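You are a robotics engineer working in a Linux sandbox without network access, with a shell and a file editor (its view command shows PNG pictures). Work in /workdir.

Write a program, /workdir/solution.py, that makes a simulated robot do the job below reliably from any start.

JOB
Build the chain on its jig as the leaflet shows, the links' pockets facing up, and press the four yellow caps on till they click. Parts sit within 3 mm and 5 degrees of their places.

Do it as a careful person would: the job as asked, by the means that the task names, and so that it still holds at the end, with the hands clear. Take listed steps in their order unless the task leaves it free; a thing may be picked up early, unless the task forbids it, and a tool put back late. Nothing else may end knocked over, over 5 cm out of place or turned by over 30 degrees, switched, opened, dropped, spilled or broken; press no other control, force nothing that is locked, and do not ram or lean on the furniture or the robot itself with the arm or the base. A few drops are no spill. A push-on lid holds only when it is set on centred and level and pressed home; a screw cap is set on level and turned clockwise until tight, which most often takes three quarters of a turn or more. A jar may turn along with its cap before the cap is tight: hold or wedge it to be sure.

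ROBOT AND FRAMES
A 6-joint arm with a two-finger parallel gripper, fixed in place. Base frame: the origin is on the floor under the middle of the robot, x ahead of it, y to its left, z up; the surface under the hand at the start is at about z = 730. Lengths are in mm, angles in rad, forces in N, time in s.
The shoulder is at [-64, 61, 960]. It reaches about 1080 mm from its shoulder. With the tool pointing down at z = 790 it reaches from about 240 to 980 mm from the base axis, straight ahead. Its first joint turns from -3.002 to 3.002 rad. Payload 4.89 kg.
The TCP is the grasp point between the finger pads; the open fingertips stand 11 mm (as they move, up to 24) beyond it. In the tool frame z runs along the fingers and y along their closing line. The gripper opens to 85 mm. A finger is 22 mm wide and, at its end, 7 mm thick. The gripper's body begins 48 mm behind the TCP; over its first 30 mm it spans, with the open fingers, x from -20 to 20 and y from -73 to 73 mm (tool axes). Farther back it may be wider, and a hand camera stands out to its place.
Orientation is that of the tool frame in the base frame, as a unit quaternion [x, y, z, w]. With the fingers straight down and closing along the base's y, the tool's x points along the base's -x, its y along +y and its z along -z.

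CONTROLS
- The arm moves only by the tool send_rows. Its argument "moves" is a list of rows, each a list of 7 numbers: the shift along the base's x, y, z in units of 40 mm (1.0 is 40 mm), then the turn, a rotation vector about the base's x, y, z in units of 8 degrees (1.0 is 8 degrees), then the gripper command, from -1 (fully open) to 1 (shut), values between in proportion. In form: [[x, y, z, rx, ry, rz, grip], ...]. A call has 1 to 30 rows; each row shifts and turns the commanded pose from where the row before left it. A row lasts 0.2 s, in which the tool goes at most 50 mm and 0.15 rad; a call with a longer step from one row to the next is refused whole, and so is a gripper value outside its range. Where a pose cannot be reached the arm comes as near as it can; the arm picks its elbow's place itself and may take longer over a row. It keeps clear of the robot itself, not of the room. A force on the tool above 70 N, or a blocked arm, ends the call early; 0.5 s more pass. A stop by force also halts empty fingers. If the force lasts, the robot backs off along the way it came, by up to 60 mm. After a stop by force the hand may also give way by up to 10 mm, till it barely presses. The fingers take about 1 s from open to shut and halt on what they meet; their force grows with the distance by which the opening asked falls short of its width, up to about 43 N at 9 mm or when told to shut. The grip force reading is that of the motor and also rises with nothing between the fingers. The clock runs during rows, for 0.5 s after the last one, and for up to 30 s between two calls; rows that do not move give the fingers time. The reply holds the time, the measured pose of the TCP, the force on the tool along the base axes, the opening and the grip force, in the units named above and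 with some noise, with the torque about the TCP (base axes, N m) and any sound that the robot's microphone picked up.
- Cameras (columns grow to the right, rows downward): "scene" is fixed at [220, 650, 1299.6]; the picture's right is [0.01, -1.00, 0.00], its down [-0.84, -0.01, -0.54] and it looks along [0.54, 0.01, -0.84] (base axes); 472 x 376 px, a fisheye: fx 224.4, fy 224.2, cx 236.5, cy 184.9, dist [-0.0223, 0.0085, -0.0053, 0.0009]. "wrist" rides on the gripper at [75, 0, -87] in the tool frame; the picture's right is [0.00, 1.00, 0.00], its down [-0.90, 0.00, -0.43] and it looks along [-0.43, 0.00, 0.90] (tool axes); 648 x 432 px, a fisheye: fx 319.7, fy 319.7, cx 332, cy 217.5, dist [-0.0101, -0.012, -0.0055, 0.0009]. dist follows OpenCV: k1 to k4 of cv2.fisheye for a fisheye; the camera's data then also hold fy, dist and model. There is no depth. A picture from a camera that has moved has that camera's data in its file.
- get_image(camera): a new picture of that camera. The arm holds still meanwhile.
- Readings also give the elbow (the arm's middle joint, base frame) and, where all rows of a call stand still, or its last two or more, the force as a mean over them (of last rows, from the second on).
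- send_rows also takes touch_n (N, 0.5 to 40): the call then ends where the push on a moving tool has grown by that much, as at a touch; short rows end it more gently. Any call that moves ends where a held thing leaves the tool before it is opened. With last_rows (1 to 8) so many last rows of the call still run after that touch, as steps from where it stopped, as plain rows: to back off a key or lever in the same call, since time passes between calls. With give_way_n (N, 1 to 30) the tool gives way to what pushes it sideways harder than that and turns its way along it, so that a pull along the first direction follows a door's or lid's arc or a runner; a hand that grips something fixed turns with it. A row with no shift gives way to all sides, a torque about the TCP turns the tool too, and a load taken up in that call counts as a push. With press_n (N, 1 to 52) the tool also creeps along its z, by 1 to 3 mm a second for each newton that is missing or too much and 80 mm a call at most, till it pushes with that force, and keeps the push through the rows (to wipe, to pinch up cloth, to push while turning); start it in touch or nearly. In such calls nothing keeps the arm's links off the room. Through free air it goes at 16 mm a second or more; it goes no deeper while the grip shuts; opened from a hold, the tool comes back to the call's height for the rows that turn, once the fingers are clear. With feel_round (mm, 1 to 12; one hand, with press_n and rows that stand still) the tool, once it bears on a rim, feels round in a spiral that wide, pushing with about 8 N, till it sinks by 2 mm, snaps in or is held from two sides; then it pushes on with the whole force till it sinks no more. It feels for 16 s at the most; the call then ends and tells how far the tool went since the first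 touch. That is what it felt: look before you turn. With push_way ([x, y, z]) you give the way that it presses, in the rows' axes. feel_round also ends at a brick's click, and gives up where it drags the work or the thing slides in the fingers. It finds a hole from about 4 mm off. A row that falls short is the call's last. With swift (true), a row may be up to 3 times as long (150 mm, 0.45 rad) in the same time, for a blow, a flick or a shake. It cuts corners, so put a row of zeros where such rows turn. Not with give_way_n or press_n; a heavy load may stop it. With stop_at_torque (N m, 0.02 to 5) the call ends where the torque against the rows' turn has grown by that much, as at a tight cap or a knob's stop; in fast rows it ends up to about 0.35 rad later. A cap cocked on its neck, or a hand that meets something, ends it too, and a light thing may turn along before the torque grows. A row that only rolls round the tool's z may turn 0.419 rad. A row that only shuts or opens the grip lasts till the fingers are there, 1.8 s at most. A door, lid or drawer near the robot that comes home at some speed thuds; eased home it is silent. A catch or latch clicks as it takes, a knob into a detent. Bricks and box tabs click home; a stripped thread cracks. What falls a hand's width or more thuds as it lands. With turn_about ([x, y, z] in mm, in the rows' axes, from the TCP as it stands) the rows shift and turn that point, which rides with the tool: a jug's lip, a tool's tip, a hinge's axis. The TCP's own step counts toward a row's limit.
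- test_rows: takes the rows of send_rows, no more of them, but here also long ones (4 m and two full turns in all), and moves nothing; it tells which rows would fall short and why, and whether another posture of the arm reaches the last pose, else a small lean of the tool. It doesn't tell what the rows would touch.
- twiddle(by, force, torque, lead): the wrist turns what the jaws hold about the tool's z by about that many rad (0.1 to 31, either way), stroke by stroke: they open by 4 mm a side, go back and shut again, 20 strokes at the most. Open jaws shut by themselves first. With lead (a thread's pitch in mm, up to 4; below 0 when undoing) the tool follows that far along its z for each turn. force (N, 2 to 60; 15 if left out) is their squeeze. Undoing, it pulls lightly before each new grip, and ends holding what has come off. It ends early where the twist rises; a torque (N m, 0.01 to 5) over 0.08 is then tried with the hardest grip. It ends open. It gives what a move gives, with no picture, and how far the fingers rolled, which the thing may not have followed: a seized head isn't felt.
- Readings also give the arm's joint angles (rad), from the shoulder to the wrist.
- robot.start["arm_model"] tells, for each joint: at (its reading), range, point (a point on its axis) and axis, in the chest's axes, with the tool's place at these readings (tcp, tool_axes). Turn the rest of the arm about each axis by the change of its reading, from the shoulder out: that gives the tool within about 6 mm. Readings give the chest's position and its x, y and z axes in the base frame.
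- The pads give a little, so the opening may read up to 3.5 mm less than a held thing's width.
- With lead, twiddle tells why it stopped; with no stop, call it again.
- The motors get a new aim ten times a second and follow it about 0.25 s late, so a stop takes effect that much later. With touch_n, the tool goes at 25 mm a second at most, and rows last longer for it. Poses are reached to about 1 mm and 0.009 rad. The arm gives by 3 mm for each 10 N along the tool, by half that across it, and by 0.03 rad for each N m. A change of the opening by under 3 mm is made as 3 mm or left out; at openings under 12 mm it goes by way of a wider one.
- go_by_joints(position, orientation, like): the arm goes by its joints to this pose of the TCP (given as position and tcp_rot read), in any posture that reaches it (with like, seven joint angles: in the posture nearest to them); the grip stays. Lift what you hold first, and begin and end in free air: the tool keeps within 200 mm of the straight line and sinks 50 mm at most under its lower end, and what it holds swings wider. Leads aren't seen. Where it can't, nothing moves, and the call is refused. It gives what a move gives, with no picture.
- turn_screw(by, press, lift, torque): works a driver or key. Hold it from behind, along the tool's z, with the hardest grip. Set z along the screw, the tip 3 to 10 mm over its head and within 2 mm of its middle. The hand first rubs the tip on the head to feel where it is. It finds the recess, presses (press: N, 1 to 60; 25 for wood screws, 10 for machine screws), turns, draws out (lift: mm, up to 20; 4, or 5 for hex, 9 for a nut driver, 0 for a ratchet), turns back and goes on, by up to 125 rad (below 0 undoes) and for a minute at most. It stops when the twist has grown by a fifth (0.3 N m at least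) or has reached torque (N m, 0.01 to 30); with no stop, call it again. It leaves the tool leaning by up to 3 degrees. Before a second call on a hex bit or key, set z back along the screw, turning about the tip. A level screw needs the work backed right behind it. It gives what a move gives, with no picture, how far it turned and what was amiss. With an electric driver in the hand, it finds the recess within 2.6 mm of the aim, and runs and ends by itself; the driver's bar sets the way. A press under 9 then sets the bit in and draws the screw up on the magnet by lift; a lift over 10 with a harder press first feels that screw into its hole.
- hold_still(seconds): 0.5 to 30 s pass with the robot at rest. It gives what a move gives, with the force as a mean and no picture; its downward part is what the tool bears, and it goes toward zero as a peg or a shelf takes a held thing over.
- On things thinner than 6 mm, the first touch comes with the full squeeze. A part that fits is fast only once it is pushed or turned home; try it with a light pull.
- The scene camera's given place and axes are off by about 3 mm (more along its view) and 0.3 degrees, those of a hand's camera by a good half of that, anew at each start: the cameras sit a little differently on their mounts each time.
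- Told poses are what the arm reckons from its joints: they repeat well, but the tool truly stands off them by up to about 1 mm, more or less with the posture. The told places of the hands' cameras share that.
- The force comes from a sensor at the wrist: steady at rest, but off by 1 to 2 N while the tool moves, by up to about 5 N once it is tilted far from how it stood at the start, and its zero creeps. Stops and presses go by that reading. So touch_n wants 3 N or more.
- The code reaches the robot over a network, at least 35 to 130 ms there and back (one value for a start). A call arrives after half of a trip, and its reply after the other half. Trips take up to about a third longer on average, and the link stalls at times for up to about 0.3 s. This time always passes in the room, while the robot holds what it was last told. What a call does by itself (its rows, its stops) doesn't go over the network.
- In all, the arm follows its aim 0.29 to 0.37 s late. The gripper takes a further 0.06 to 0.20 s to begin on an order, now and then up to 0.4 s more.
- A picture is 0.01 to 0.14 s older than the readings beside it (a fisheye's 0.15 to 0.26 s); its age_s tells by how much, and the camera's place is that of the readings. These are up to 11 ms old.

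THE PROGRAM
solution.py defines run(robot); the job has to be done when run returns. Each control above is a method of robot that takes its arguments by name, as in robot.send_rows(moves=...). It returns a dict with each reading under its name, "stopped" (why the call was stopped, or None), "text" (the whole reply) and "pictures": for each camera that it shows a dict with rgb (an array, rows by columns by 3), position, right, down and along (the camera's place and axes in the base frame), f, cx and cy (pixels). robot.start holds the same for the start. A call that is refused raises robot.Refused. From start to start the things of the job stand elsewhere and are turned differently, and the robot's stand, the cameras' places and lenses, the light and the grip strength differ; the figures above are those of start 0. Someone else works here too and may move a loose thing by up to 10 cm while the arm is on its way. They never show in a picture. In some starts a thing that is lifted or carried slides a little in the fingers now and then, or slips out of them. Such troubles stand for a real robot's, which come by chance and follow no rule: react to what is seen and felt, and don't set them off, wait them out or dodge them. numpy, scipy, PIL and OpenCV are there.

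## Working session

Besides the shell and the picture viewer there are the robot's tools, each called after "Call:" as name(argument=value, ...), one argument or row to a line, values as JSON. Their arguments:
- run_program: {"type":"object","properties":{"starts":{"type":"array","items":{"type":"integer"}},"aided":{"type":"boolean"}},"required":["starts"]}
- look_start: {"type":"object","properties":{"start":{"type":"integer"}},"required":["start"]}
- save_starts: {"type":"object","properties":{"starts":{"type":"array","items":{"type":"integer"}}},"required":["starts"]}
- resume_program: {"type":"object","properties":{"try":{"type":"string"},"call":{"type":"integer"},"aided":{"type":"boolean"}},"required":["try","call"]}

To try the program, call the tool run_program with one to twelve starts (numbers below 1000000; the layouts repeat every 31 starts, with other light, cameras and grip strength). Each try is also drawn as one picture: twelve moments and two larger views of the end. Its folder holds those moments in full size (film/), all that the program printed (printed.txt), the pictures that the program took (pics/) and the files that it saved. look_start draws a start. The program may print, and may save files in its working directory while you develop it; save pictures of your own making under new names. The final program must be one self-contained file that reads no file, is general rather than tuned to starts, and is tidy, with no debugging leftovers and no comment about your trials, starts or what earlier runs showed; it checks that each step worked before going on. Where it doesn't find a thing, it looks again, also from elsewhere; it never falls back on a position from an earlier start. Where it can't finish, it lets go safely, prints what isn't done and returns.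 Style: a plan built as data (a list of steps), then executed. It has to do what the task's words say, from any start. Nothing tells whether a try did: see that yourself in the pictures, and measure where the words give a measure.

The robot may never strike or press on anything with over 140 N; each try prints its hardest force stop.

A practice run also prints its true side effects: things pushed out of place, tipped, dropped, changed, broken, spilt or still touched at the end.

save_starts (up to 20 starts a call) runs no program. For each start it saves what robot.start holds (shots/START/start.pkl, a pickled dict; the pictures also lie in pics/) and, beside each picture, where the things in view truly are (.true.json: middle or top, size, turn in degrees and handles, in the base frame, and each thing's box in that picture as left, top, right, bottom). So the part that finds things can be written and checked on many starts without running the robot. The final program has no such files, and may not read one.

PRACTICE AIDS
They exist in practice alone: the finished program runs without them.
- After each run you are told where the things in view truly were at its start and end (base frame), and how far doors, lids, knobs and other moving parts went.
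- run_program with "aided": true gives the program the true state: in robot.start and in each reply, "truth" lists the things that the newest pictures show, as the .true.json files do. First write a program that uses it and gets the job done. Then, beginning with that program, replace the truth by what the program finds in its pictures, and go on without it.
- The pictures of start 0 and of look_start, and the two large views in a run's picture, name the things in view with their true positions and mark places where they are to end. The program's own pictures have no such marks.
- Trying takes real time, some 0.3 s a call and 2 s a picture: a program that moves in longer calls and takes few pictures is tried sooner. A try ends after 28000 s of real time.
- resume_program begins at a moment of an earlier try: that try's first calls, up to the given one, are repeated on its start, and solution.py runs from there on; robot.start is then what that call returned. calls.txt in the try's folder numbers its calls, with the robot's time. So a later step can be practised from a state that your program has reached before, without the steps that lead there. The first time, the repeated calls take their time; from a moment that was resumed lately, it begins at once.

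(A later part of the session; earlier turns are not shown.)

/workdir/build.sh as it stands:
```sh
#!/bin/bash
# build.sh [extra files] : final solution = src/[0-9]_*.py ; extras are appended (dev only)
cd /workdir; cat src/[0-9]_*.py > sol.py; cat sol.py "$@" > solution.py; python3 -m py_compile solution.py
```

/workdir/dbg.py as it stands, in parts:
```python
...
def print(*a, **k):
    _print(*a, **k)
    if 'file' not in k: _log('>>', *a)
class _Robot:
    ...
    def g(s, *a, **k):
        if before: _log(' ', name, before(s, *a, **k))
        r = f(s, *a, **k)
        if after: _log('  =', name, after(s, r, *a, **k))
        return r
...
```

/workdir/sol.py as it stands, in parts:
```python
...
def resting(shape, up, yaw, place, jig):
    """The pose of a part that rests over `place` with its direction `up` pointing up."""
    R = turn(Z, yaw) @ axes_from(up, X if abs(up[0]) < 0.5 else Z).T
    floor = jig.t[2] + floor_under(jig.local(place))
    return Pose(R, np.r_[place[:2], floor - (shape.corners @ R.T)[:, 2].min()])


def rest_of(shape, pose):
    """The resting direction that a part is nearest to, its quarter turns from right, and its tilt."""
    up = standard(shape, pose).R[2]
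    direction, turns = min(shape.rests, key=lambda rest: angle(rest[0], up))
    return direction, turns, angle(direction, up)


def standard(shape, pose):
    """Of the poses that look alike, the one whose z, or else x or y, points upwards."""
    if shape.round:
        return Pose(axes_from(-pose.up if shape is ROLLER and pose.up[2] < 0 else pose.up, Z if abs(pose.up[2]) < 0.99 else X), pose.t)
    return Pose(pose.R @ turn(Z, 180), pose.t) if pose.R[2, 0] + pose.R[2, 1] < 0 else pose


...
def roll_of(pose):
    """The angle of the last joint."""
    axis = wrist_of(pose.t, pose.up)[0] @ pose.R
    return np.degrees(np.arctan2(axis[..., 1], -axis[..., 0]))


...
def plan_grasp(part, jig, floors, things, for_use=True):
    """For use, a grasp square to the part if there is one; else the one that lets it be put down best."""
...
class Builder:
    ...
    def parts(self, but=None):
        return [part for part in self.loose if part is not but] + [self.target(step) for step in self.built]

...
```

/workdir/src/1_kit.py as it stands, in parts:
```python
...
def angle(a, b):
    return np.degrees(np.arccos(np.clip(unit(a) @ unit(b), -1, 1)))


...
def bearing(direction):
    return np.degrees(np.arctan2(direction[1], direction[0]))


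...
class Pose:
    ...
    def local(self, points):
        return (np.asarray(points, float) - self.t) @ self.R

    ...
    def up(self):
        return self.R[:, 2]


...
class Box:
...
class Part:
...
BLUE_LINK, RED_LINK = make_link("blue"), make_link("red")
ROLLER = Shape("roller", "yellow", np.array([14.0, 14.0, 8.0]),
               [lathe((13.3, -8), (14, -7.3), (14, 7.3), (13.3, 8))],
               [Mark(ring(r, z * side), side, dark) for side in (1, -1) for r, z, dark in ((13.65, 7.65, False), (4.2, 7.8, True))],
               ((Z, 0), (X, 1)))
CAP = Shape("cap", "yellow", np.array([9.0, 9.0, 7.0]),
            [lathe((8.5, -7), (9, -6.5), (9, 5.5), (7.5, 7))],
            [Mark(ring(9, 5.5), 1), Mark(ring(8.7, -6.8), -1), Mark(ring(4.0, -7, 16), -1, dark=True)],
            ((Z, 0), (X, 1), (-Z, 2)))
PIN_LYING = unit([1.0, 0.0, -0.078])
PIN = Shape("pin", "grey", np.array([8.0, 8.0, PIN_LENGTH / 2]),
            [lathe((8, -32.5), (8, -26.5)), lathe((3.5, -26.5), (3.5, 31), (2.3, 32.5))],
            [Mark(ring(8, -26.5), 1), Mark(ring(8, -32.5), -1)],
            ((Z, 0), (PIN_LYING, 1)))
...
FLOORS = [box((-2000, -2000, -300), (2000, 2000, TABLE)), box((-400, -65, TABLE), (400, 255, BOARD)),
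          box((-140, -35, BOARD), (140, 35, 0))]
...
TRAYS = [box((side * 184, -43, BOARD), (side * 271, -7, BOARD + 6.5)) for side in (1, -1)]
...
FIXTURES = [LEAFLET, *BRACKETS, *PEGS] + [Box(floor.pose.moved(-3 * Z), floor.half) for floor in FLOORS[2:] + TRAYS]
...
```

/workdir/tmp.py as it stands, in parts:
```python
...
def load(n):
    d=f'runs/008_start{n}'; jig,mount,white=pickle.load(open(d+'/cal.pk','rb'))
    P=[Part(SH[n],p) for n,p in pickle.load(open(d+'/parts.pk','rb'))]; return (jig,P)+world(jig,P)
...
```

```bash
cd /workdir && cat src/5_plan.py src/6_job.py
```

```text
# ---------------------------------------------------------------------------------------------
# Choosing grasps
# ---------------------------------------------------------------------------------------------

STANDOFF, LEAST_GAP, EASY_GAP, MOST_PITCH, MOST_FALL = 35.0, 0.3, 1.2, 62.0, 3.0


@dataclass
class Grasp:
    """`held` is the part in the tool's frame. `rest` is the tool's pose for putting the part down
    in a handier way, or None if it can go straight onto the jig."""
    tool: Pose
    held: Part
    width: float
    opening: float
    rest: Pose = None


def closing_frames(part):
    """The part's pose as the fingers would hold it, each with a closing direction, the width along
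    it and a cost. Pads that come at a slight slant to a link's sides turn it square."""
    shape, pose = part.shape, part.pose
    if shape.round:
        width = 2 * np.hypot(*shape.solids[-1][:, :2].T).max()
        ways = [(Pose(pose.R @ turn(Z, a), pose.t), Y, width, 0.0) for a in range(0, 360, 15)]
    else:
        ways = [(Pose(pose.R @ turn(X, slant), pose.t), side * axis, 2 * shape.half @ axis, (slant / 5) ** 2)
                for axis in (Y, Z) for side in (1, -1) for slant in (0, -5, 5, -10, 10)]
    level = 0.4 if pose.up[2] > 0.7 else 0.2
    return [(pose, pose.R @ axis, width, cost) for pose, axis, width, cost in ways if abs((pose.R @ axis)[2]) < level]


def tool_turns(pose, closing, square_only):
    """Tool axes for a closing direction: square to the part, or else pitched."""
    pointings = [-pose.up] if pose.up[2] > 0.6 else []
    if not square_only:
        down = unit(closing * closing[2] - Z)
        pointings += [turn(closing, pitch) @ down for pitch in np.arange(-60, 61, 7.5)]
    return [axes_from(z, np.cross(closing, z)) for z in pointings]


def grip_places(shape, pose, R, width):
    """Where the TCP may be for tool axes R, with a cost for each place: the pads should cover a
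    good length of the part's middle line, near its middle."""
    line, length = (pose.up, shape.half[2] - 1) if shape.round else (pose.R[:, 0], shape.half[0])
    slides = {PIN: (10,), ROLLER: (0,), CAP: (0,)}.get(shape, (0, -16, 16, -32, 32))
    slide, aside, short = np.array(list(product(slides, (0, -4, 4, -8, 8), (2, 3.5, 5, 6, 7, 9))), float).T
    tips = pose.t + slide[:, None] * line + np.c_[aside, 0 * aside, min(shape.half[2], 8) - short] @ R.T
    spine = (pose.t + np.arange(-length, length + 0.1)[:, None] * line - tips[:, None]) @ R
    depth = -spine[..., 2] * (abs(spine[..., 0]) < 10.5)
    covered = ((0.5 < depth) & (depth < 36)).sum(1)
    cost = 12 / np.maximum(covered, 1) + 3 / np.clip(depth.max(1), 0.5, 6) + 0.1 * short + 0.04 * abs(aside) + 0.03 * abs(slide)
    centred = (abs(aside) <= 4) & (short <= 5) & ((slide == 0) | (shape is PIN))
    good = covered >= 5
    return (tips - fingertip(width) * R[:, 2])[good], cost[good], centred[good]


def ways_down(shape, R_held, t_held, width):
    """Level attitudes of the tool in which a held part would rest, each with its cost and its height
    over the floor. t_held may list several places of the part in the hand."""
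    hand = box_corners(fingers(width) + BODY)
    for up in (X, -X, Y, -Y, Z, -Z):
        R = axes_from(R_held @ up, X).T
        _, turns, tilt = rest_of(shape, Pose(R @ R_held, np.zeros(3)))
        pitch = angle(R[:, 2], -Z)
        if tilt < 10 and pitch < MOST_PITCH:
            height = -(t_held @ R[2] + (shape.corners @ (R @ R_held)[2]).min())
            fall = np.maximum(0.0, EASY_GAP - (hand @ R[2]).min() - height)
            yield R, np.where(fall < MOST_FALL, 10 * turns + (pitch / 45) ** 2 + 0.3 * fall, np.inf), height + fall


def way_is_clear(tool, hand, obstacles):
    return (all(reachable(backed(tool, d)) for d in (0, STANDOFF))
            and gaps(tool.R, [backed(tool, d).t for d in np.linspace(0, STANDOFF, 4)], hand, obstacles).min() > LEAST_GAP - 0.1)


def free_place(held, width, R, height, jig, floors, things):
    """The tool's pose for putting a held part down where the board has room, or None. With the
    fingers closing along the arm, the part can be taken again at any pitch."""
    spots = jig(sheet_of_points((-320, 80), (320, 200), 20.0).reshape(-1, 3) + Z * BOARD)
    spots = spots[np.linalg.norm((spots - SHOULDER)[:, :2], axis=1) < 860]
    room = gaps(np.eye(3), spots + 8 * Z, [box((0, 0, 0), (0, 0, 0))], things)
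    hand, options = fingers(width) + fingers(width + 14) + BODY, []
    for spot, yaw in product(spots[np.argsort(-room)[:12]], range(0, 360, 20)):
        tool = Pose(turn(Z, yaw) @ R, spot + Z * height - (turn(Z, yaw) @ R @ held.pose.t) * [1, 1, 0])
        if way_is_clear(tool, hand, floors + things):
            part = tool * held.pose
            gap = min(gaps(tool.R, tool.t, hand, things)[0], gaps(part.R, part.t, [Box(at(), held.shape.half)], things)[0])
            options.append((min(gap, 25) - abs(abs(roll_of(tool)) - 90) / 6, gap, tool))
    _, gap, tool = max(options, key=lambda option: option[0], default=(0, 0, None))
    return tool if gap > 4 else None


def plan_grasp(part, jig, floors, things, for_use=True):
    """For use, a grasp square to the part if there is one; else the one that lets it be put down best."""
    shape = part.shape
    near = [thing for thing in things if np.linalg.norm(thing.pose.t - part.pose.t) < 250 + thing.half.max()]
    for square_only in (True, False) if for_use else (False,):
        options = []
        for (pose, closing, width, slant_cost), extra in product(closing_frames(part), (14, 7)):
            hand = fingers(width) + fingers(width + extra) + BODY
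            for R in tool_turns(pose, closing, square_only):
                places, cost, centred = grip_places(shape, pose, R, width)
                headroom = gaps(R, places, hand, floors)
                cost += 0.7 * (headroom < EASY_GAP)
                fine = (headroom > LEAST_GAP) & (gaps(R, places, BODY, [part.box]) > 3)
                fine &= (centred if square_only else True) & reachable(backed(Pose(R, places), STANDOFF))
                if not fine.any():
                    continue
                places, cost = places[fine], cost[fine]
                gap = gaps(R, places, hand, near)
                cost = np.where(gap > 2, cost + 4 / np.clip(gap, 2, 12), np.inf) + (extra < 10) * 0.5 + slant_cost
                cost += (angle(R[:, 2], -Z) / 45) ** 2 + abs(roll_of(Pose(R, places[0]))) / 400
                R_held, t_held = R.T @ pose.R, (pose.t - places) @ R
                for R_down, more, height in [(None, 0.0, cost)] if square_only else ways_down(shape, R_held, t_held, width):
                    i = np.argmin(cost + more)
                    grasp = Grasp(Pose(R, places[i]), Part(shape, Pose(R_held, t_held[i])), width, width + extra)
                    options.append(((cost + more)[i], grasp, hand, R_down, height[i]))
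        for cost, grasp, hand, R_down, height in sorted(options, key=lambda option: option[0]):
            if np.isfinite(cost) and way_is_clear(grasp.tool, hand, floors + near):
                grasp.rest = None if square_only else free_place(grasp.held, grasp.width, R_down, height, jig, floors, things)
                if square_only or grasp.rest:
                    return grasp
    return None


# ---------------------------------------------------------------------------------------------
# The job
# ---------------------------------------------------------------------------------------------

@dataclass(frozen=True)
class Step:
    """Put a part on the jig with its middle at x and its underside at this height."""
    title: str
    shape: Shape
    x: float
    height: float

    def covers(self, other):
        return self.height > other.height and abs(self.x - other.x) < self.shape.half[0] + other.shape.half[0]


PLAN = [
    *(Step(f"pin {n} into its socket", PIN, x, -SOCKET_DEPTH) for n, x in enumerate(SOCKETS, 1)),
    Step("lower blue link onto pins 1 and 2", BLUE_LINK, -68, 0),
    Step("lower blue link onto pins 3 and 4", BLUE_LINK, 68, 0),
    Step("roller onto pin 1", ROLLER, SOCKETS[0], LAYER),
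    Step("roller onto pin 4", ROLLER, SOCKETS[3], LAYER),
    Step("red link onto pins 2 and 3", RED_LINK, 0, LAYER),
    Step("upper blue link onto pins 1 and 2", BLUE_LINK, -68, 2 * LAYER),
    Step("upper blue link onto pins 3 and 4", BLUE_LINK, 68, 2 * LAYER),
    *(Step(f"cap onto pin {n}", CAP, x, 3 * LAYER) for n, x in enumerate(SOCKETS, 1)),
]

# Places of the camera over the board for a survey, and for a wider one when a part is missing.
SURVEY = [(-260, 20), (0, 20), (260, 20)]
WIDE_SURVEY = [(-380, 130), (-340, -130), (0, -130), (340, -130), (380, 130), (0, 70)]
SEARCH_AREA = (-540, -280), (540, 370)
TRIES = 15


class Builder:
    """Carries out the plan. `built` lists the steps that are done, `loose` the parts that lie about."""

    def __init__(self, robot):
        self.arm = Arm(robot)
        self.jig = self.work = None
        self.loose, self.built, self.clicked = [], [], set()

    def remaining(self):
        return [step for step in PLAN if step not in self.built]

    def target(self, step):
        return Part(step.shape, self.jig * at(step.x, 0, step.height + step.shape.half[2]))

    def parts(self, but=None):
        return [part for part in self.loose if part is not but] + [self.target(step) for step in self.built]

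    # ----- getting about -----

    def on_board(self, boxes):
        return [Box(self.jig * piece.pose, piece.half) for piece in boxes]

    def obstacles(self, but=None):
        """The floors, and everything that stands on them."""
        return self.on_board(FLOORS + TRAYS), self.on_board(FIXTURES) + [part.box for part in self.parts(but)]

    def near_leaflet(self, pose):
        return self.jig is not None and gaps(pose.R, pose.t, fingers(MAX_OPENING) + BODY, self.on_board([LEAFLET]))[0] < 10

    def go_above(self, goal):
        """Up and across at a safe height; by way of the jig if the leaflet is in the way."""
        arm = self.arm
        start, end = arm.raised(arm.pose), arm.raised(goal)
        way = [arm.raised(pose) for pose in sweep(start, end)]
        if any(self.near_leaflet(pose) for pose in way[1:-1]):
            hub = with_roll(self.jig((0, 0, 110)), -Z, (roll_of(start) + roll_of(end)) / 2)
            way = [arm.raised(pose) for pose in sweep(start, hub) + sweep(hub, end)]
        arm.follow(([start] * 2 if np.linalg.norm(start.t - arm.pose.t) > 5 else []) + way)

    def come_down(self, goal):
        """From above, feeling for anything in the way."""
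        if self.arm.advance(goal.t - self.arm.pose.t, 8):
            raise Setback("the hand met something on its way down")
        self.arm.align(goal)

    def look_from(self, pose):
        self.go_above(pose)
        return self.arm.look()

    def overview(self, x, y):
        R = self.jig.R @ turn(X, -12) @ axes_from(-Z, -Y)
        return self.look_from(Pose(R, self.jig((x, y, 335)) - R @ CAMERA.t))

    def close_views(self, part):
        """Two pictures of a part, from left and right; a lying roller or cap is seen from both ends."""
        centre, options = part.pose.t, []
        along = 0 if abs(part.pose.up[2]) > 0.5 else {ROLLER: 1, CAP: 1, PIN: -1}.get(part.shape, 0)
        for lean, roll in product((0, 0.2, 0.4, 0.7), range(-150, 151, 30)):
            R = with_roll(centre, unit(lean * unit((centre - SHOULDER) * [1, 1, 0]) - Z), roll).R
            poses = [Pose(R, centre - R @ (20, y, 112)) for y in (65, -65)]
            cost = 10 * lean + abs(roll - roll_of(self.arm.pose)) / 90 - 5 * along * abs(R[:, 1] @ part.pose.up)
            options.append((cost + 100 * sum(not reachable(pose) or self.near_leaflet(pose) for pose in poses), poses))
        poses = min(options, key=lambda option: option[0])[1]
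        return [self.look_from(pose) for pose in sorted(poses, key=lambda pose: np.linalg.norm(pose.t - self.arm.pose.t))]

    # ----- finding things -----

    def find_the_jig(self):
        """Sweep the table for the jig, then measure it closely and calibrate the camera on it."""
        arm = self.arm
        arm.grip(MAX_OPENING)
        height = max(arm.pose.t[2], TABLE_Z + 350)
        arm.follow([drawn_in(Pose(arm.pose.R, np.r_[arm.pose.t[:2], height]))])
        ahead = bearing(arm.pose.t - SHOULDER)
        for radius, swing in product((600, 480, 720), (0, 30, -30, 60, -60)):
            self.jig = None
            self.jig = find_jig(self.look_from(with_roll(np.r_[(SHOULDER + radius * heading(ahead + swing))[:2], height], -Z, 0)))
            self.jig = self.jig and find_jig(self.overview(0, 0))
            if not self.jig:
                continue
            level = [Pose(self.jig.R @ axes_from(-Z, x), self.jig((0, 0, 90))) for x in (X, -X, -Y)]
            self.work, opposite = sorted(level[:2], key=lambda pose: abs(roll_of(pose)))
            views = [self.look_from(pose) for pose in (opposite * at(x=-30), level[2] * at(x=-40), self.work * at(x=-70), self.work * at(x=20))]
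            self.jig, arm.mount, arm.white = calibrate(self.jig, views)
            return
        raise Setback("the jig is nowhere to be seen")

    def survey(self, spots):
        views, self.loose = [self.overview(x, y) for x, y in spots], []
        for colour in ("blue", "red", "yellow"):
            self.loose += find_parts(colour, views, self.jig, *SEARCH_AREA, self.parts())
        if pins := sum(step.shape is PIN for step in self.remaining()):
            in_holders = [self.jig * at(x, y, BOARD + PIN.half[2]) for x, y in HOLDERS]
            self.loose += find_pins(views, self.jig, *SEARCH_AREA, self.parts(), in_holders, pins)

    def measure(self, part):
        """Look closely at a loose part and update its pose; gives whether it is there."""
        views, others = self.close_views(part), self.parts(but=part)
        if part.shape is PIN:
            place, standing = self.jig.local(part.pose.t), [part.pose] if part.pose.up[2] > 0.9 else []
            found = next(iter(find_pins(views, self.jig, place - 75, place + 75, others, standing, 1)), None)
        else:
            found = fit_part([part.shape], part.pose.t, bearing(part.pose.R[:, 0]), views, self.jig, others)
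        if found:
            part.pose = found.pose
        return bool(found)

    def choose(self, shape):
        """A loose part of this shape and a grasp for it; or, if all are hemmed in, a neighbour to
        move away. What has fallen on the jig comes first, then what lies ready and near."""
        def bother(part):
            return floor_under(self.jig.local(part.pose.t)) < 0, rest_of(shape, part.pose)[1], np.linalg.norm(part.pose.t - self.jig.t)

        for spots in (None, SURVEY, WIDE_SURVEY):
            if spots:
                self.survey(spots)
            for part in sorted((part for part in self.loose if part.shape is shape), key=bother):
                if not self.measure(part):
                    if not spots:
                        break
                    self.loose.remove(part)
                elif grasp := plan_grasp(part, self.jig, *self.obstacles(but=part)):
                    return part, grasp
        hemmed = [part.box for part in self.loose if part.shape is shape]
        for part in self.loose if hemmed else []:
            if 0 < gaps(part.pose.R, part.pose.t, [Box(at(), part.shape.half)], hemmed)[0] + 5 < 35 and self.measure(part):
                if grasp := plan_grasp(part, self.jig, *self.obstacles(but=part), for_use=False):
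                    return part, grasp
        raise Setback(f"no {shape.name} can be seen and reached")

    # ----- handling -----

    def pick(self, part, grasp):
        arm, name, ready = self.arm, part.shape.name, backed(grasp.tool, STANDOFF)
        self.go_above(ready)
        arm.grip(grasp.opening)
        self.come_down(ready)
        if arm.advance(grasp.tool.t - arm.pose.t, 6) and np.linalg.norm(grasp.tool.t - arm.pose.t) > 3:
            raise Setback(f"the fingers met something on their way to the {name}")
        centre = arm.pose.local(part.pose.t) * [1, 0, 1]
        arm.grip(0)
        if abs(arm.opening - grasp.width) > 3:
            arm.grip(max(grasp.opening, arm.opening + 4))
            raise Setback(f"the fingers missed the {name}")
        self.loose.remove(part)
        arm.held = Part(part.shape, Pose(grasp.held.pose.R, centre))

    def let_go(self):
        arm = self.arm
        part, arm.held = Part(arm.held.shape, arm.pose * arm.held.pose), None
        arm.grip(arm.opening + 14)
        arm.follow([backed(arm.pose, STANDOFF)])
        return part

    def put_down(self, rest):
        self.go_above(rest)
        self.arm.advance(rest.t - self.arm.pose.t, 4)
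        self.loose.append(self.let_go())

    def set_aside(self):
        """Put the held part down on the board, wherever there is room."""
        held, width = self.arm.held, self.arm.opening
        ways = sorted(ways_down(held.shape, held.pose.R, held.pose.t, width), key=lambda way: way[1])
        rests = (free_place(held, width, R, height, self.jig, *self.obstacles()) for R, _, height in ways)
        self.put_down(next(filter(None, rests), Pose(self.work.R, self.jig((0, 130, BOARD + fingertip(0))))))

    def inspect(self):
        """Measure how the part sits in the fingers, allowing for a slide or a swing between the pads."""
        arm, shape = self.arm, self.arm.held.shape
        view = arm.look()
        steady = Part(shape, refine(shape, view.tool * arm.held.pose, [view], (1.2, 0.6, 0.6, 0.3, 0.5, 0.5), (4, 2, 2)))
        starts = [view.tool * at(x, 0, z) * arm.held.pose * Pose(turn(Y, pitch), np.zeros(3)) for x, z, pitch in product((0, -7, 7), (0, 5), (0, -12, 12))]
        slid = [Part(shape, refine(shape, start, [view], (3, 0.6, 3, 0.3, 8, 0.5), (6, 4, 2, 2))) for start in starts]
        best = max([steady] + slid, key=lambda part: merit(part, [view]) * (1.15 if part is steady else 1))
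        if not shown(best, [view]):
            raise Setback(f"the {shape.name} can't be made out in the fingers")
        arm.held = Part(shape, view.tool.inverse() * best.pose)
        if angle(arm.held.pose.up, -Z) > 15:
            raise Setback(f"the {shape.name} has swung in the fingers")

    def seating(self, target):
        """The tool's pose that puts the held part at a target pose."""
        held = self.arm.held
        R = shortest_turn(self.work.R @ held.pose.up, Z) @ self.work.R
        if not held.shape.round:
            length = R @ held.pose.R[:, 0]
            R = shortest_turn(length, target.R[:, 0] * np.sign(length @ target.R[:, 0])) @ R
        return Pose(R, target.t - R @ held.pose.t)

    def insert(self, step):
        """Lower the held part into its place. If it stands on a rim, feel for the hole or look again."""
        arm, target = self.arm, self.target(step).pose
        entry = (0 if step.shape is PIN else PIN_TOP) - step.height
        beside = target.moved(np.copysign(75, self.jig.local(arm.pose.t)[1] + 50) * self.jig.R[:, 1])

        def above():
            return (arm.pose * arm.held.pose).t[2] - target.t[2]

        for attempt in range(3):
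            self.go_above(self.seating(beside))
            self.inspect()
            hover = self.seating(target).moved((entry + 5) * Z)
            self.go_above(hover)
            arm.advance(hover.t - arm.pose.t, 8) or arm.align(hover)
            arm.advance(-(above() + 3) * Z, 6)
            if attempt and above() > entry - 4:
                arm.send(arm.rows() * 3, press_n=10, feel_round=3)
            if above() < entry - 4:
                break
        else:
            raise Setback(f"the {step.shape.name} does not go into its place")
        if above() > 2.5:
            arm.advance(-(above() + 3) * Z, 15)

    def press_on(self, step):
        """Press the held cap till it clicks; if it gives in the grip instead, use the shut fingertips."""
        arm = self.arm
        arm.press(35)
        self.let_go()
        top = Pose(self.work.R, self.target(step).pose((0, 0, CAP.half[2] + fingertip(0))))
        for force in (42, 52):
            if arm.clicked:
                break
            self.go_above(top)
            arm.grip(0)
            self.come_down(top.moved(8 * Z))
            if arm.advance(-11 * Z, 5):
                arm.press(force)
            arm.follow([backed(arm.pose, 50)])
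        if arm.clicked:
            self.clicked.add(step)

    # ----- checking -----

    def in_place(self, step, views):
        target = self.target(step).pose
        part = Part(step.shape, refine(step.shape, target, views, (1.5, 1.5, 0.5, 1, 1, 1), (4, 2, 2)))
        return np.linalg.norm(part.pose.t - target.t) < 3 and shown(part, views)

    def review(self):
        """Look the jig over, and strike off a step whose part should be on top but isn't there. A cap
        that has clicked stays: pulling it would lift the whole chain."""
        self.arm.grip(MAX_OPENING)
        view = self.look_from(Pose(self.jig.R @ axes_from(-Z, -Y), self.jig((0, 10, 115))))
        for step in self.built:
            if any(other.covers(step) for other in self.built) or self.in_place(step, [view]):
                continue
            if not self.in_place(step, self.close_views(self.target(step))) and step not in self.clicked:
                self.built.remove(step)
                raise Setback(f"the {step.shape.name} is not in its place ({step.title})")

    # ----- the plan -----

    def free_the_hand(self):
        arm = self.arm
        if arm.held:
            self.set_aside()
        arm.follow([arm.raised(arm.pose)])
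        arm.grip(MAX_OPENING)

    def work_on(self, step):
        """Do a step, or bring its part into a handier pose for the next try."""
        arm = self.arm
        part, grasp = self.choose(step.shape)
        self.pick(part, grasp)
        if grasp.rest:
            self.put_down(grasp.rest)
            self.free_the_hand()
            return
        arm.clicked = False
        self.insert(step)
        if step.shape is CAP:
            self.press_on(step)
        else:
            self.let_go()
        self.built.append(step)
        self.free_the_hand()
        self.review()

    def build(self):
        """Always take up the first step that isn't done; after a setback, take stock first."""
        self.find_the_jig()
        tries, upset = Counter(), False
        while self.remaining():
            step = self.remaining()[0]
            tries[step] += 1
            if tries[step] > TRIES:
                raise Setback(f"too many tries at: {step.title}")
            try:
                if upset:
                    self.free_the_hand()
                    self.loose = []
                    self.review()
                self.work_on(step)
                upset = False
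            except Setback as setback:
                print(f"{step.title}: {setback}")
                upset = True


def run(robot):
    builder = Builder(robot)
    try:
        builder.build()
    except Setback as setback:
        print(f"Stopped: {setback}")
    finally:
        with suppress(Setback):
            builder.free_the_hand()
    for step in PLAN:
        if step not in builder.built:
            print(f"Not done: {step.title}")
        elif step.shape is CAP and step not in builder.clicked:
            print(f"Pressed, but no click was heard: {step.title}")
```

```bash
cd /workdir && cat t_plan.py t_pin.py t_find.py tv.py x_drop.py summ.py
```

```text
from tv import *
import time,sys
np.set_printoptions(precision=1,suppress=True,linewidth=200)
SH={'blue link':BLUE_LINK,'red link':RED_LINK,'bronze roller':ROLLER,'pin cap':CAP,'chain pin':PIN}
def world(jig,parts):
    W=lambda b:Box(jig*b.pose,b.half)
    return [W(b) for b in FLOORS],[W(b) for b in FIXTURES]
def desc(g):
    if g is None: return 'NONE'
    s=f"pitch {angle(g.tool.up,-Z):.0f} held {g.held.pose.t} open {g.opening:.0f} roll {roll_of(g.tool):.0f}"
    if g.rest: s+=f" -> rest {(g.rest*g.held.pose).t} pitch {angle(g.rest.up,-Z):.0f} turns {rest_of(g.held.shape,g.rest*g.held.pose)[1]}"
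    return s
if __name__=='__main__':
  for d in sorted(glob.glob('runs/008*')):
    jig,mount,white=pickle.load(open(d+'/cal.pk','rb'))
    vs=[LV(f,mount,white) for f in sorted(glob.glob(d+'/*survey.pkl'))]
    try: P=[Part(SH[n],p) for n,p in pickle.load(open(d+'/parts.pk','rb'))]
    except Exception:
        P=[p for c in ('blue','red','yellow') for p in find_parts(c,vs,jig,(-520,-260),(520,360))]+pins_in_holders(vs,jig)
        pickle.dump([([k for k in SH if SH[k] is p.shape][0],p.pose) for p in P],open(d+'/parts.pk','wb'))
    print(d,len(P),[round(support(PIN,p.pose,vs),2) for p in P if p.shape is PIN])
    fl,fx=world(jig,P)
    for p in P:
        q=p
        for k in range(4):
            t0=time.time(); g=plan_grasp(q,jig,fl,fx+[o.box for o in P if o is not p])
            if k or g is None or g.rest or g.opening-g.width<10 or angle(g.tool.up,-Z)>1 or abs(g.held.pose.t[0])>1: print('  '*(k+1),q.shape.name,q.pose.t,'tilt %.0f'%angle(q.pose.up,Z),desc(g),'%.1fs'%(time.time()-t0))
            if g is None or not g.rest: break
            pp=g.rest*g.held.pose; up=rest_of(q.shape,pp)[0]; pp=standard(q.shape,pp)
            q=Part(q.shape,Pose(pp.R,resting(q.shape,up,0,pp.t,jig).t))
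from tv import *
import time,sys,sol
np.set_printoptions(precision=1,suppress=True,linewidth=200)
for r in sys.argv[1:]:
    T=[t for t in pickle.load(open(f'runs/{r}/truth.pk','rb')) if t['name']=='chain pin']
    close=[[LD(r,19+2*i),LD(r,20+2*i)] for i in range(4)]
    for ns in ((7,8,9),(10,11,12),range(13,19)):
        vs=[LD(r,n) for n in ns]; J=vs[0].jig; t0=time.time(); P=find_pins(vs,J,(-540,-280),(540,370),[],[J * at(x, y, BOARD + PIN.half[2]) for x, y in HOLDERS],4); print(r,ns,round(time.time()-t0,1),len(P),[round(support(p,vs),2).item() for p in P])
        for p in P:
            if p.pose.up[2]>0.999: continue
            i=int(np.argmin([np.linalg.norm(p.pose.t-t['centre']) for t in T])); t=T[i]
            print(f"    {J.local(p.pose.t)} T{angle(p.pose.up,Z):.0f} y{bearing(p.pose.up):.0f} sup {support(p,vs):.2f}",p.pose.t-t['centre'] if ns[0]>7 else '')
    for t,vs in zip(T,close):
        if not t['tilt']: continue
        c=J.local(t['centre'])[:2]+(7,-6); t0=time.time(); P=find_pins(vs,J,c-70,c+70,[],[],1)
        print('  close',round(time.time()-t0,1),t['tilt'],[f"{q.pose.t-t['centre']} T{angle(q.pose.up,Z):.0f} y{bearing(q.pose.up):.0f} {support(q,vs):.2f}" for q in P])
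from tv import *
import time,sys
np.set_printoptions(precision=2,suppress=True,linewidth=200)
NM={'blue link':'blue link','red link':'red link','roller':'bronze roller','cap':'pin cap'}
def cmp(p,T):
    t=min(T,key=lambda t:np.linalg.norm(np.array(t['centre'])-p.pose.t))
    return f"{p.shape.name:9s} {p.pose.t} err {p.pose.t-t['centre']} tilt {angle(p.pose.up,Z):.0f}/{t['tilt']}"+('' if NM[p.shape.name]==t['name'] else ' WRONG '+t['name']),t
for d in sorted(glob.glob('runs/008*')):
    if len(sys.argv)>1 and d[-2:] not in sys.argv[1:]: continue
    T=pickle.load(open(d+'/truth.pk','rb'))
    t0=time.time(); jig=find_jig(LV(d+'/00_first.pkl')); t1=time.time()
    cal=sorted(glob.glob(d+'/*cal.pkl'))
    jig2,mount,white=calibrate(jig,[LV(f) for f in cal]); t2=time.time()
    dm=CAMERA.inverse()*mount
    print(d,jig.t,jig2.t,np.degrees(np.arctan2(*jig2.R[1::-1,0])).round(2),mount.t-CAMERA.t,np.degrees(Rotation.from_matrix(dm.R).as_rotvec()),white,[round(support(JIG,jig2,[LV(f,mount)]),2) for f in cal],round(t1-t0,1),round(t2-t1,1))
    pickle.dump((jig2,mount,white),open(d+'/cal.pk','wb'))
    vs=[LV(f,mount,white) for f in sorted(glob.glob(d+'/*survey.pkl'))]
    t0=time.time(); P=[p for c in ('blue','red','yellow') for p in find_parts(c,vs,jig2,(-520,-260),(520,360))]
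    print(' n',len(P),'time',round(time.time()-t0,1))
    for p in P:
        s,t=cmp(p,T); bad=np.abs(p.pose.t-t['centre']).max()>2 or abs(angle(p.pose.up,Z)-(t['tilt'] or 0))>5 or 'WRONG' in s
        if bad or t['tilt']: print('   ',s,'sup %.2f tint %.2f'%(support(p.shape,p.pose,vs),tint(p.shape,p.pose,vs)),'BAD' if bad else '')
from sol import *
import pickle,glob,json
def LV(f,mount=CAMERA,white=(0,0),hand=None):
    d=pickle.load(open(f,'rb')); v=View(d['pictures']['wrist'],d['pose'][0],fingers(d.get('w',85))+[PALM] if hand is None else hand,mount,white); v.rgb=d['pictures']['wrist']['rgb']; return v
def draw(v,shape,pose,K=4,half=None,edges=True,covers=(),text=''):
    uv=v.project(pose(shape.corners)); o=np.round((uv.min(0)+uv.max(0))/2); h=half or int(np.ptp(uv,axis=0).max()/2+10)
    im=cv2.getRectSubPix(np.ascontiguousarray(v.rgb[:,:,::-1]),(2*h+1,2*h+1),(float(o[0]),float(o[1]))); im=(255*(im/255.)**.7).astype(np.uint8)
    im=cv2.resize(im,None,fx=K,fy=K,interpolation=cv2.INTER_CUBIC)
    P,n,off,st=edges_of(shape,pose,v,2.0); e=v.project(pose(P))+n*off[:,None]
    for q,ee,s in zip(v.project(pose(P)),e,st):
        cv2.circle(im,tuple(np.round((q-o+h+.5)*K-.5).astype(int).tolist()),1,(0,255,0) if s==s else (128,128,128),-1)
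        if edges and s>0.05: cv2.circle(im,tuple(np.round((ee-o+h+.5)*K-.5).astype(int).tolist()),1,(255,0,255),-1)
    cv2.putText(im,text,(2,12),0,0.45,(255,255,255),1)
    return im
def sheet(ims,nc,size,name='pics/a.png'):
    ims=[cv2.resize(i,(size,size),interpolation=cv2.INTER_AREA) if size else i for i in ims]
    while len(ims)%nc: ims.append(ims[0]*0)
    cv2.imwrite(name,np.vstack([np.hstack(ims[i:i+nc]) for i in range(0,len(ims),nc)]))
SHN={s.name:s for s in (BLUE_LINK,RED_LINK,ROLLER,CAP,PIN)}
def LD(run,n):
    """dev pickle -> View with .jig .held .loose .built"""
    d=pickle.load(open(glob.glob(f'runs/{run}*/v{n:03d}.pkl')[0],'rb'))
    v=View(d['pictures']['wrist'],d['pose'][0],[PALM]+([] if d['held'] else fingers(d['w'])),Pose(*d['mount']),d['white']); v.rgb=d['pictures']['wrist']['rgb']
    mk=lambda x:Part(SHN[x[0]],Pose(x[1],x[2]))
    v.jig=d['jig'] and Pose(*d['jig']); v.held=d['held'] and mk(d['held']); v.loose=[mk(x) for x in d['loose']]; v.built=[mk(x) for x in d['built']]
    return v


def _run(robot):
    b = Builder(robot); b.find_the_jig(); a = b.arm; J = b.jig; b.survey(SURVEY)
    rng = np.random.default_rng(int(J.t[0] + a.white[0] * 1000) % 1000)
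    pins = [p for p in b.loose if p.shape is PIN]
    oth = [p for p in b.loose if p.shape is CAP][:2] + [p for p in b.loose if p.shape is ROLLER][:1]
    for i, p in enumerate(pins + oth):
        a.grip(85); g = plan_grasp(p, J, *b.obstacles(but=p))
        if not g or g.rest: continue
        try:
            ready = backed(g.tool, STANDOFF); a.grip(g.opening); b.travel(ready); a.advance(g.tool.t - a.pose.t, 6); a.grip(0)
            b.loose.remove(p); a.held = g.held
            q = J.local(p.pose.t); xy = [q[:2], q[:2] * [0.7, 0] + [0, 40], (rng.uniform(-100, 100), 75), q[:2] + rng.uniform(-10, 10, 2)][i] if i < 4 else q[:2]
            b.travel(a.raised(Pose(a.pose.R, J((*xy, 0))))); a.held = None; a.grip(40); print('dropped', p.shape.name, np.array(xy), end='; ')
        except Setback as e: print(e); a.grip(60); a.follow([a.raised(a.pose)])
    a.grip(85); print('first survey pic', _N['pic'] + 1); T = {}
    for x, y in SURVEY + WIDE_SURVEY:
        b.overview(x, y)
        for t in _pk.load(open(f"v{_N['pic']:03d}.pkl", 'rb'))['truth']: T[t['name'], tuple(t['centre'])] = t
    _pk.dump(list(T.values()), open('truth.pk', 'wb'))
    for t in T.values():
        if t['name'] == 'chain pin': b.close_views(Part(PIN, at(*t['centre'])))
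import json,pickle,numpy as np,cv2
for s in range(31):
    T={}
    for c in ('scene','wrist'):
        for t in json.load(open(f'shots/{s}/pics/000_{c}.true.json'))['things']:
            T[(t['name'],tuple(t['centre']))]=t
    d=pickle.load(open(f'shots/{s}/start.pkl','rb'))
    print('==',s,d['position'],d['tcp_rot'],'scene',d['pictures']['scene']['position'],d['pictures']['scene']['rgb'].shape,d['pictures']['scene']['f'], d['pictures']['wrist']['rgb'].shape,d['pictures']['wrist']['f'],d['pictures']['wrist'].get('model'))
    print('   ',' | '.join(f"{k[0].replace('chain ','').replace('bronze ','').replace('pin cap','cap').replace(' link','')} {int(k[1][0])},{int(k[1][1])},{int(k[1][2])}"+(f" y{int(t['yaw'])}" if 'link' in k[0] or 'jig' in k[0] else '')+(f" T{t['tilt']}" if t['tilt'] else '') for k,t in sorted(T.items())))
```

```bash
cd /workdir && cat > t_plan.py <<'EOF'
from tv import *
import time,sys
np.set_printoptions(precision=1,suppress=True,linewidth=200)
SH={'blue link':BLUE_LINK,'red link':RED_LINK,'bronze roller':ROLLER,'pin cap':CAP,'chain pin':PIN}
def world(jig):
    W=lambda b:Box(jig*b.pose,b.half)
    return [W(b) for b in FLOORS+TRAYS],[W(b) for b in FIXTURES]
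def desc(g,jig):
    if g is None: return 'NONE'
    s=f"pitch {angle(g.tool.up,-Z):.0f} held {g.held.pose.t} open {g.opening:.0f} roll {roll_of(g.tool):.0f}"
    if g.rest: s+=f" -> rest {jig.local((g.rest*g.held.pose).t)} pitch {angle(g.rest.up,-Z):.0f} turns {rest_of(g.held.shape,g.rest*g.held.pose)[1]}"
    return s
def chain(q,jig,fl,things,always=False):
    for k in range(5):
        t0=time.time(); g=plan_grasp(q,jig,fl,things)
        if always or k or g is None or g.rest or g.opening-g.width<10 or angle(g.tool.up,-Z)>1 or abs(g.held.pose.t[0])>1: print('  '*(k+1),q.shape.name,jig.local(q.pose.t),'tilt %.0f'%angle(q.pose.up,Z),desc(g,jig),'%.1fs'%(time.time()-t0))
        if g is None or not g.rest: break
        pp=g.rest*g.held.pose; up=rest_of(q.shape,pp)[0]; pp=standard(q.shape,pp)
        q=Part(q.shape,resting(q.shape,up,bearing(pp.up if q.shape.round else pp.R[:,0]),pp.t,jig)) if q.shape.round or up[2]>0.9 else Part(q.shape,Pose(pp.R,resting(q.shape,up,0,pp.t,jig).t))
if __name__=='__main__':
  for d in sorted(glob.glob('runs/008*')):
    jig,mount,white=pickle.load(open(d+'/cal.pk','rb'))
    P=[Part(SH[n],p) for n,p in pickle.load(open(d+'/parts.pk','rb'))]
    print(d,len(P))
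    fl,fx=world(jig)
    if sys.argv[1]=='a':
      for p in P: chain(p,jig,fl,fx+[o.box for o in P if o is not p])
    else:
      rng=np.random.default_rng(int(d[-2:]))
      for xy in ((0,75),(-200,30),(230,-90),(0,20),(-300,-120)):
        q=Part(PIN,resting(PIN,PIN_LYING,rng.uniform(0,360),jig((*xy,0)),jig)); chain(q,jig,fl,fx+[o.box for o in P],True)
EOF
./build.sh dbg.py && (python3 t_plan.py a > o1.txt 2>&1 & python3 t_plan.py b > o2.txt 2>&1; wait; cat o1.txt; cat o2.txt)
```

```text
runs/008_start32 15
   cap [411.6 149.5 -27. ] tilt 90 pitch 8 held [ 4.   0.  18.9] open 32 roll 50 -> rest [ 80. 120. -15.] pitch 8 turns 1 0.5s
     cap [ 80. 120. -15.] tilt 90 pitch 60 held [-4.   0.  22.9] open 32 roll -53 -> rest [ 20.  140.  -14.4] pitch 30 turns 0 0.5s
       cap [ 20. 140. -17.] tilt 0 pitch 0 held [ 0.   0.  18.9] open 32 roll -6 0.1s
runs/008_start42 15
   blue link [-118.8  200.6  -16. ] tilt 0 pitch 5 held [ 0.   0.  18.7] open 46 roll 78 0.1s
   blue link [403.6  80.8 -16.8] tilt 13 pitch 13 held [ 0.  -0.  17.2] open 46 roll 35 0.1s
   red link [-281.   181.5  -16. ] tilt 0 pitch 30 held [ 8.   0.  17.2] open 46 roll -80 -> rest [140. 140. -16.] pitch 30 turns 0 1.8s
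     red link [140. 140. -16.] tilt 0 pitch 0 held [ 0.   0.  17.2] open 46 roll -85 0.1s
   cap [438.7 160.6 -29. ] tilt 180 pitch 30 held [-0.  -0.  23.9] open 32 roll -30 -> rest [220.  160.  -13.3] pitch 60 turns 1 1.9s
     cap [220. 160. -15.] tilt 90 pitch 30 held [-4.  -0.  22.9] open 32 roll -122 -> rest [220.  160.  -16.2] pitch 60 turns 0 0.3s
       cap [220. 160. -17.] tilt 0 pitch 0 held [ 0.   0.  18.9] open 32 roll -5 0.1s
runs/008_start44 15
   blue link [413.9  63.6 -20.6] tilt 18 pitch 19 held [-0.  -0.  18.7] open 46 roll -29 -> rest [-180.  100.  -16.] pitch 12 turns 0 1.6s
     blue link [-180.  100.  -16.] tilt 0 pitch 0 held [ 0.   0.  17.2] open 46 roll 86 0.1s
   blue link [220.2  43.5 -16. ] tilt 0 pitch 0 held [ 4.  -0.  17.2] open 46 roll 15 0.1s
   red link [-351.2  186.1  -16. ] tilt 0 pitch 23 held [ 8.  -0.  17.2] open 46 roll 22 -> rest [-180.  100.  -16.] pitch 23 turns 0 1.6s
     red link [-180.  100.  -16.] tilt 0 pitch 0 held [ 0.   0.  17.2] open 46 roll 86 0.1s
   cap [327.8 149.8 -17. ] tilt 0 pitch 15 held [ 8.  -0.  18.9] open 32 roll 0 -> rest [-200.  100.  -17.] pitch 15 turns 0 1.9s
     cap [-200.  100.  -17.] tilt 0 pitch 0 held [ 0.   0.  18.9] open 32 roll -2 0.1s
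   cap [  7.4 174.9 -17. ] tilt 0 pitch 0 held [-4.   0.  18.9] open 32 roll 5 0.1s
runs/008_start48 15
   red link [-364.5  127.8  -16. ] tilt 0 pitch 5 held [-0.  -0.  18.7] open 46 roll 64 0.1s
   roller [133.3 -75.4 -22.4] tilt 31 pitch 31 held [ 0.  0. 19.] open 42 roll -6 0.1s
   cap [411.5 178.5 -29. ] tilt 0 pitch 0 held [ 4.   0.  18.9] open 32 roll 65 0.1s
runs/008_start49 15
   blue link [-188.1   45.6  -14.3] tilt 5 pitch 5 held [ 0.  -0.  17.2] open 39 roll 5 0.1s
runs/008_start61 15
   cap [409.1  75.1 -27.4] tilt 99 pitch 0 held [ 4.   0.  18.9] open 32 roll 55 -> rest [160. 180. -15.] pitch 9 turns 1 0.5s
     cap [160. 180. -15.] tilt 90 pitch 60 held [-4.   0.  22.9] open 32 roll 60 -> rest [300.   80.  -14.4] pitch 30 turns 0 0.6s
       cap [300.  80. -17.] tilt 0 pitch 0 held [ 0.   0.  18.9] open 32 roll 7 0.1s
runs/008_start32 15
   pin [ -0.   75.  -18.1] tilt 94 pitch 0 held [10.   0.  20.2] open 21 roll -17 -> rest [100. 120. -16.] pitch 4 turns 1 0.5s
     pin [100.  120.  -18.1] tilt 94 pitch 53 held [-1.3 -0.  29.4] open 21 roll -62 -> rest [ 40.  120.    8.5] pitch 42 turns 0 0.5s
       pin [ 40.  120.    8.5] tilt 0 pitch 0 held [ 0.   0.  27.9] open 21 roll 2 0.1s
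   pin [-200.    30.   -18.1] tilt 94 pitch 0 held [-14.    0.   20.2] open 21 roll 31 -> rest [100. 120. -16.] pitch 4 turns 1 0.5s
     pin [100.  120.  -18.1] tilt 94 pitch 53 held [-1.3 -0.  29.4] open 21 roll -62 -> rest [ 40.  120.    8.5] pitch 42 turns 0 0.5s
       pin [ 40.  120.    8.5] tilt 0 pitch 0 held [ 0.   0.  27.9] open 21 roll 2 0.1s
   pin [230.  -90.  -30.1] tilt 94 NONE 0.1s
   pin [ 0.  20.   5.9] tilt 94 pitch 53 held [-1.3  0.  29.4] open 21 roll -47 -> rest [ 40.  120.    8.5] pitch 42 turns 0 0.5s
     pin [ 40.  120.    8.5] tilt 0 pitch 0 held [ 0.   0.  27.9] open 21 roll 2 0.1s
   pin [-300.  -120.   -30.1] tilt 94 pitch 38 held [-0.4 -0.  26.4] open 21 roll 1 -> rest [ 80.  140.    8.5] pitch 57 turns 0 0.3s
     pin [ 80.  140.    8.5] tilt 0 pitch 0 held [ 0.   0.  27.9] open 21 roll -0 0.1s
runs/008_start42 15
   pin [  0.   75.  -18.1] tilt 94 pitch 0 held [-6.   0.  20.2] open 21 roll -55 -> rest [200. 160. -16.] pitch 4 turns 1 0.5s
     pin [200.  160.  -18.1] tilt 94 pitch 38 held [ 0.4 -0.  27.4] open 21 roll -75 -> rest [220.  120.    8.7] pitch 57 turns 0 0.3s
       pin [220.  120.    8.5] tilt 0 pitch 0 held [ 0.   0.  27.9] open 21 roll -6 0.1s
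   pin [-200.    30.   -18.1] tilt 94 pitch 23 held [-4.9 -0.  20.4] open 21 roll 73 -> rest [140. 140. -16.] pitch 27 turns 1 0.5s
     pin [140.  140.  -18.1] tilt 94 pitch 45 held [-0.4 -0.  27.4] open 21 roll -66 -> rest [200.  120.    8.5] pitch 49 turns 0 0.4s
       pin [200.  120.    8.5] tilt 0 pitch 0 held [ 0.   0.  27.9] open 21 roll -5 0.1s
   pin [230.  -90.  -30.1] tilt 94 pitch 60 held [-2.3 -0.  29.2] open 21 roll 34 -> rest [140.  140.    8.5] pitch 34 turns 0 0.4s
     pin [140.  140.    8.5] tilt 0 pitch 0 held [ 0.   0.  27.9] open 21 roll -0 0.1s
   pin [-0.  20.   5.9] tilt 94 pitch 53 held [ 1.3  0.  29.4] open 21 roll -25 -> rest [140.  140.    8.5] pitch 42 turns 0 0.4s
     pin [140.  140.    8.5] tilt 0 pitch 0 held [ 0.   0.  27.9] open 21 roll -0 0.1s
   pin [-300.  -120.   -30.1] tilt 94 pitch 0 held [10.   0.  20.2] open 21 roll 36 -> rest [200. 160. -16.] pitch 4 turns 1 0.5s
     pin [200.  160.  -18.1] tilt 94 pitch 38 held [ 0.4 -0.  27.4] open 21 roll -75 -> rest [220.  120.    8.7] pitch 57 turns 0 0.3s
       pin [220.  120.    8.5] tilt 0 pitch 0 held [ 0.   0.  27.9] open 21 roll -6 0.1s
runs/008_start44 15
   pin [ -0.   75.  -18.1] tilt 94 pitch 0 held [10.   0.  20.2] open 21 roll -10 -> rest [-200.  100.  -16.] pitch 4 turns 1 0.5s
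     pin [-200.   100.   -18.1] tilt 94 pitch 53 held [-1.3  0.  29.4] open 21 roll 64 -> rest [-180.   100.     8.5] pitch 42 turns 0 0.4s
       pin [-180.   100.     8.5] tilt 0 pitch 0 held [ 0.   0.  27.9] open 21 roll -4 0.1s
   pin [-200.    30.   -18.1] tilt 94 pitch 0 held [10.   0.  20.2] open 21 roll -45 -> rest [-200.  100.  -16.] pitch 4 turns 1 0.5s
     pin [-200.   100.   -18.1] tilt 94 pitch 53 held [-1.3  0.  29.4] open 21 roll 64 -> rest [-180.   100.     8.5] pitch 42 turns 0 0.4s
       pin [-180.   100.     8.5] tilt 0 pitch 0 held [ 0.   0.  27.9] open 21 roll -4 0.1s
   pin [230.  -90.  -30.1] tilt 94 pitch 45 held [-3.6  0.  31.4] open 21 roll 51 -> rest [-160.   100.     8.5] pitch 49 turns 0 0.4s
     pin [-160.   100.     8.5] tilt 0 pitch 0 held [ 0.   0.  27.9] open 21 roll -0 0.1s
   pin [ 0.  20.   5.9] tilt 94 pitch 38 held [ 0.4 -0.  27.4] open 21 roll 30 -> rest [-200.    80.     8.7] pitch 57 turns 0 0.3s
     pin [-200.    80.     8.5] tilt 0 pitch 0 held [ 0.   0.  27.9] open 21 roll -2 0.1s
   pin [-300.  -120.   -30.1] tilt 94 pitch 0 held [10.  -0.  20.2] open 21 roll -1 -> rest [-200.  100.  -16.] pitch 4 turns 1 0.5s
     pin [-200.   100.   -18.1] tilt 94 pitch 53 held [-1.3  0.  29.4] open 21 roll 64 -> rest [-180.   100.     8.5] pitch 42 turns 0 0.4s
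       pin [-180.   100.     8.5] tilt 0 pitch 0 held [ 0.   0.  27.9] open 21 roll -4 0.1s
runs/008_start48 15
   pin [  0.   75.  -18.1] tilt 94 pitch 0 held [-10.   -0.   20.2] open 21 roll 89 -> rest [220. 100. -16.] pitch 4 turns 1 0.5s
     pin [220.  100.  -18.1] tilt 94 pitch 53 held [-1.3  0.  29.4] open 21 roll -64 -> rest [300.   80.    8.5] pitch 42 turns 0 0.5s
       pin [300.   80.    8.5] tilt 0 pitch 0 held [ 0.   0.  27.9] open 21 roll -1 0.1s
   pin [-200.    30.   -18.1] tilt 94 NONE 0.2s
   pin [230.  -90.  -30.1] tilt 94 pitch 38 held [-0.4 -0.  26.4] open 21 roll 23 -> rest [200.  100.    8.5] pitch 57 turns 0 0.4s
     pin [200.  100.    8.5] tilt 0 pitch 0 held [ 0.   0.  27.9] open 21 roll -3 0.1s
   pin [-0.  20.   5.9] tilt 94 pitch 53 held [ 1.3  0.  29.4] open 21 roll -20 -> rest [300.   80.    8.5] pitch 42 turns 0 0.4s
     pin [300.   80.    8.5] tilt 0 pitch 0 held [ 0.   0.  27.9] open 21 roll -1 0.1s
   pin [-300.  -120.   -30.1] tilt 94 pitch 38 held [-0.4 -0.  26.4] open 21 roll 22 -> rest [200.  100.    8.5] pitch 57 turns 0 0.4s
     pin [200.  100.    8.5] tilt 0 pitch 0 held [ 0.   0.  27.9] open 21 roll -3 0.1s
runs/008_start49 15
   pin [  0.   75.  -18.1] tilt 94 pitch 38 held [-0.4  0.  26.4] open 14 roll 101 -> rest [300.   80.    8.5] pitch 57 turns 0 0.4s
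     pin [300.   80.    8.5] tilt 0 pitch 0 held [ 0.   0.  27.9] open 21 roll -3 0.1s
   pin [-200.    30.   -18.1] tilt 94 NONE 0.2s
   pin [230.  -90.  -30.1] tilt 94 NONE 0.2s
   pin [-0.  20.   5.9] tilt 94 pitch 53 held [ 1.3  0.  29.4] open 21 roll -10 -> rest [140.  120.    8.5] pitch 42 turns 0 0.4s
     pin [140.  120.    8.5] tilt 0 pitch 0 held [ 0.   0.  27.9] open 21 roll -0 0.2s
   pin [-300.  -120.   -30.1] tilt 94 pitch 38 held [-0.4  0.  26.4] open 21 roll 11 -> rest [300.   80.    8.5] pitch 57 turns 0 0.4s
     pin [300.   80.    8.5] tilt 0 pitch 0 held [ 0.   0.  27.9] open 21 roll -3 0.1s
runs/008_start61 15
   pin [ -0.   75.  -18.1] tilt 94 pitch 0 held [-2.   0.  20.2] open 21 roll 85 -> rest [140. 180. -16.] pitch 4 turns 1 0.5s
     pin [140.  180.  -18.1] tilt 94 pitch 38 held [-0.4 -0.  26.4] open 21 roll 105 -> rest [100.  180.    8.5] pitch 57 turns 0 0.4s
       pin [100.  180.    8.5] tilt 0 pitch 0 held [ 0.   0.  27.9] open 21 roll -1 0.1s
   pin [-200.    30.   -18.1] tilt 94 pitch 8 held [-1.8 -0.  20.9] open 21 roll -40 -> rest [100. 180. -16.] pitch 12 turns 1 0.5s
     pin [100.  180.  -18.1] tilt 94 pitch 38 held [-0.4 -0.  26.4] open 21 roll 108 -> rest [100.  180.    8.5] pitch 57 turns 0 0.4s
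       pin [100.  180.    8.5] tilt 0 pitch 0 held [ 0.   0.  27.9] open 21 roll -1 0.1s
   pin [230.  -90.  -30.1] tilt 94 pitch 53 held [-1.3 -0.  29.4] open 21 roll 123 -> rest [320.   80.    8.5] pitch 42 turns 0 0.4s
     pin [320.   80.    8.5] tilt 0 pitch 0 held [ 0.   0.  27.9] open 21 roll 1 0.1s
   pin [ 0.  20.   5.9] tilt 94 pitch 53 held [ 1.3 -0.  29.4] open 21 roll -37 -> rest [320.   80.    8.5] pitch 42 turns 0 0.6s
     pin [320.   80.    8.5] tilt 0 pitch 0 held [ 0.   0.  27.9] open 21 roll 1 0.1s
   pin [-300.  -120.   -30.1] tilt 94 pitch 53 held [-1.3 -0.  29.4] open 21 roll -59 -> rest [320.   80.    8.5] pitch 42 turns 0 0.4s
     pin [320.   80.    8.5] tilt 0 pitch 0 held [ 0.   0.  27.9] open 21 roll 1 0.1s
```

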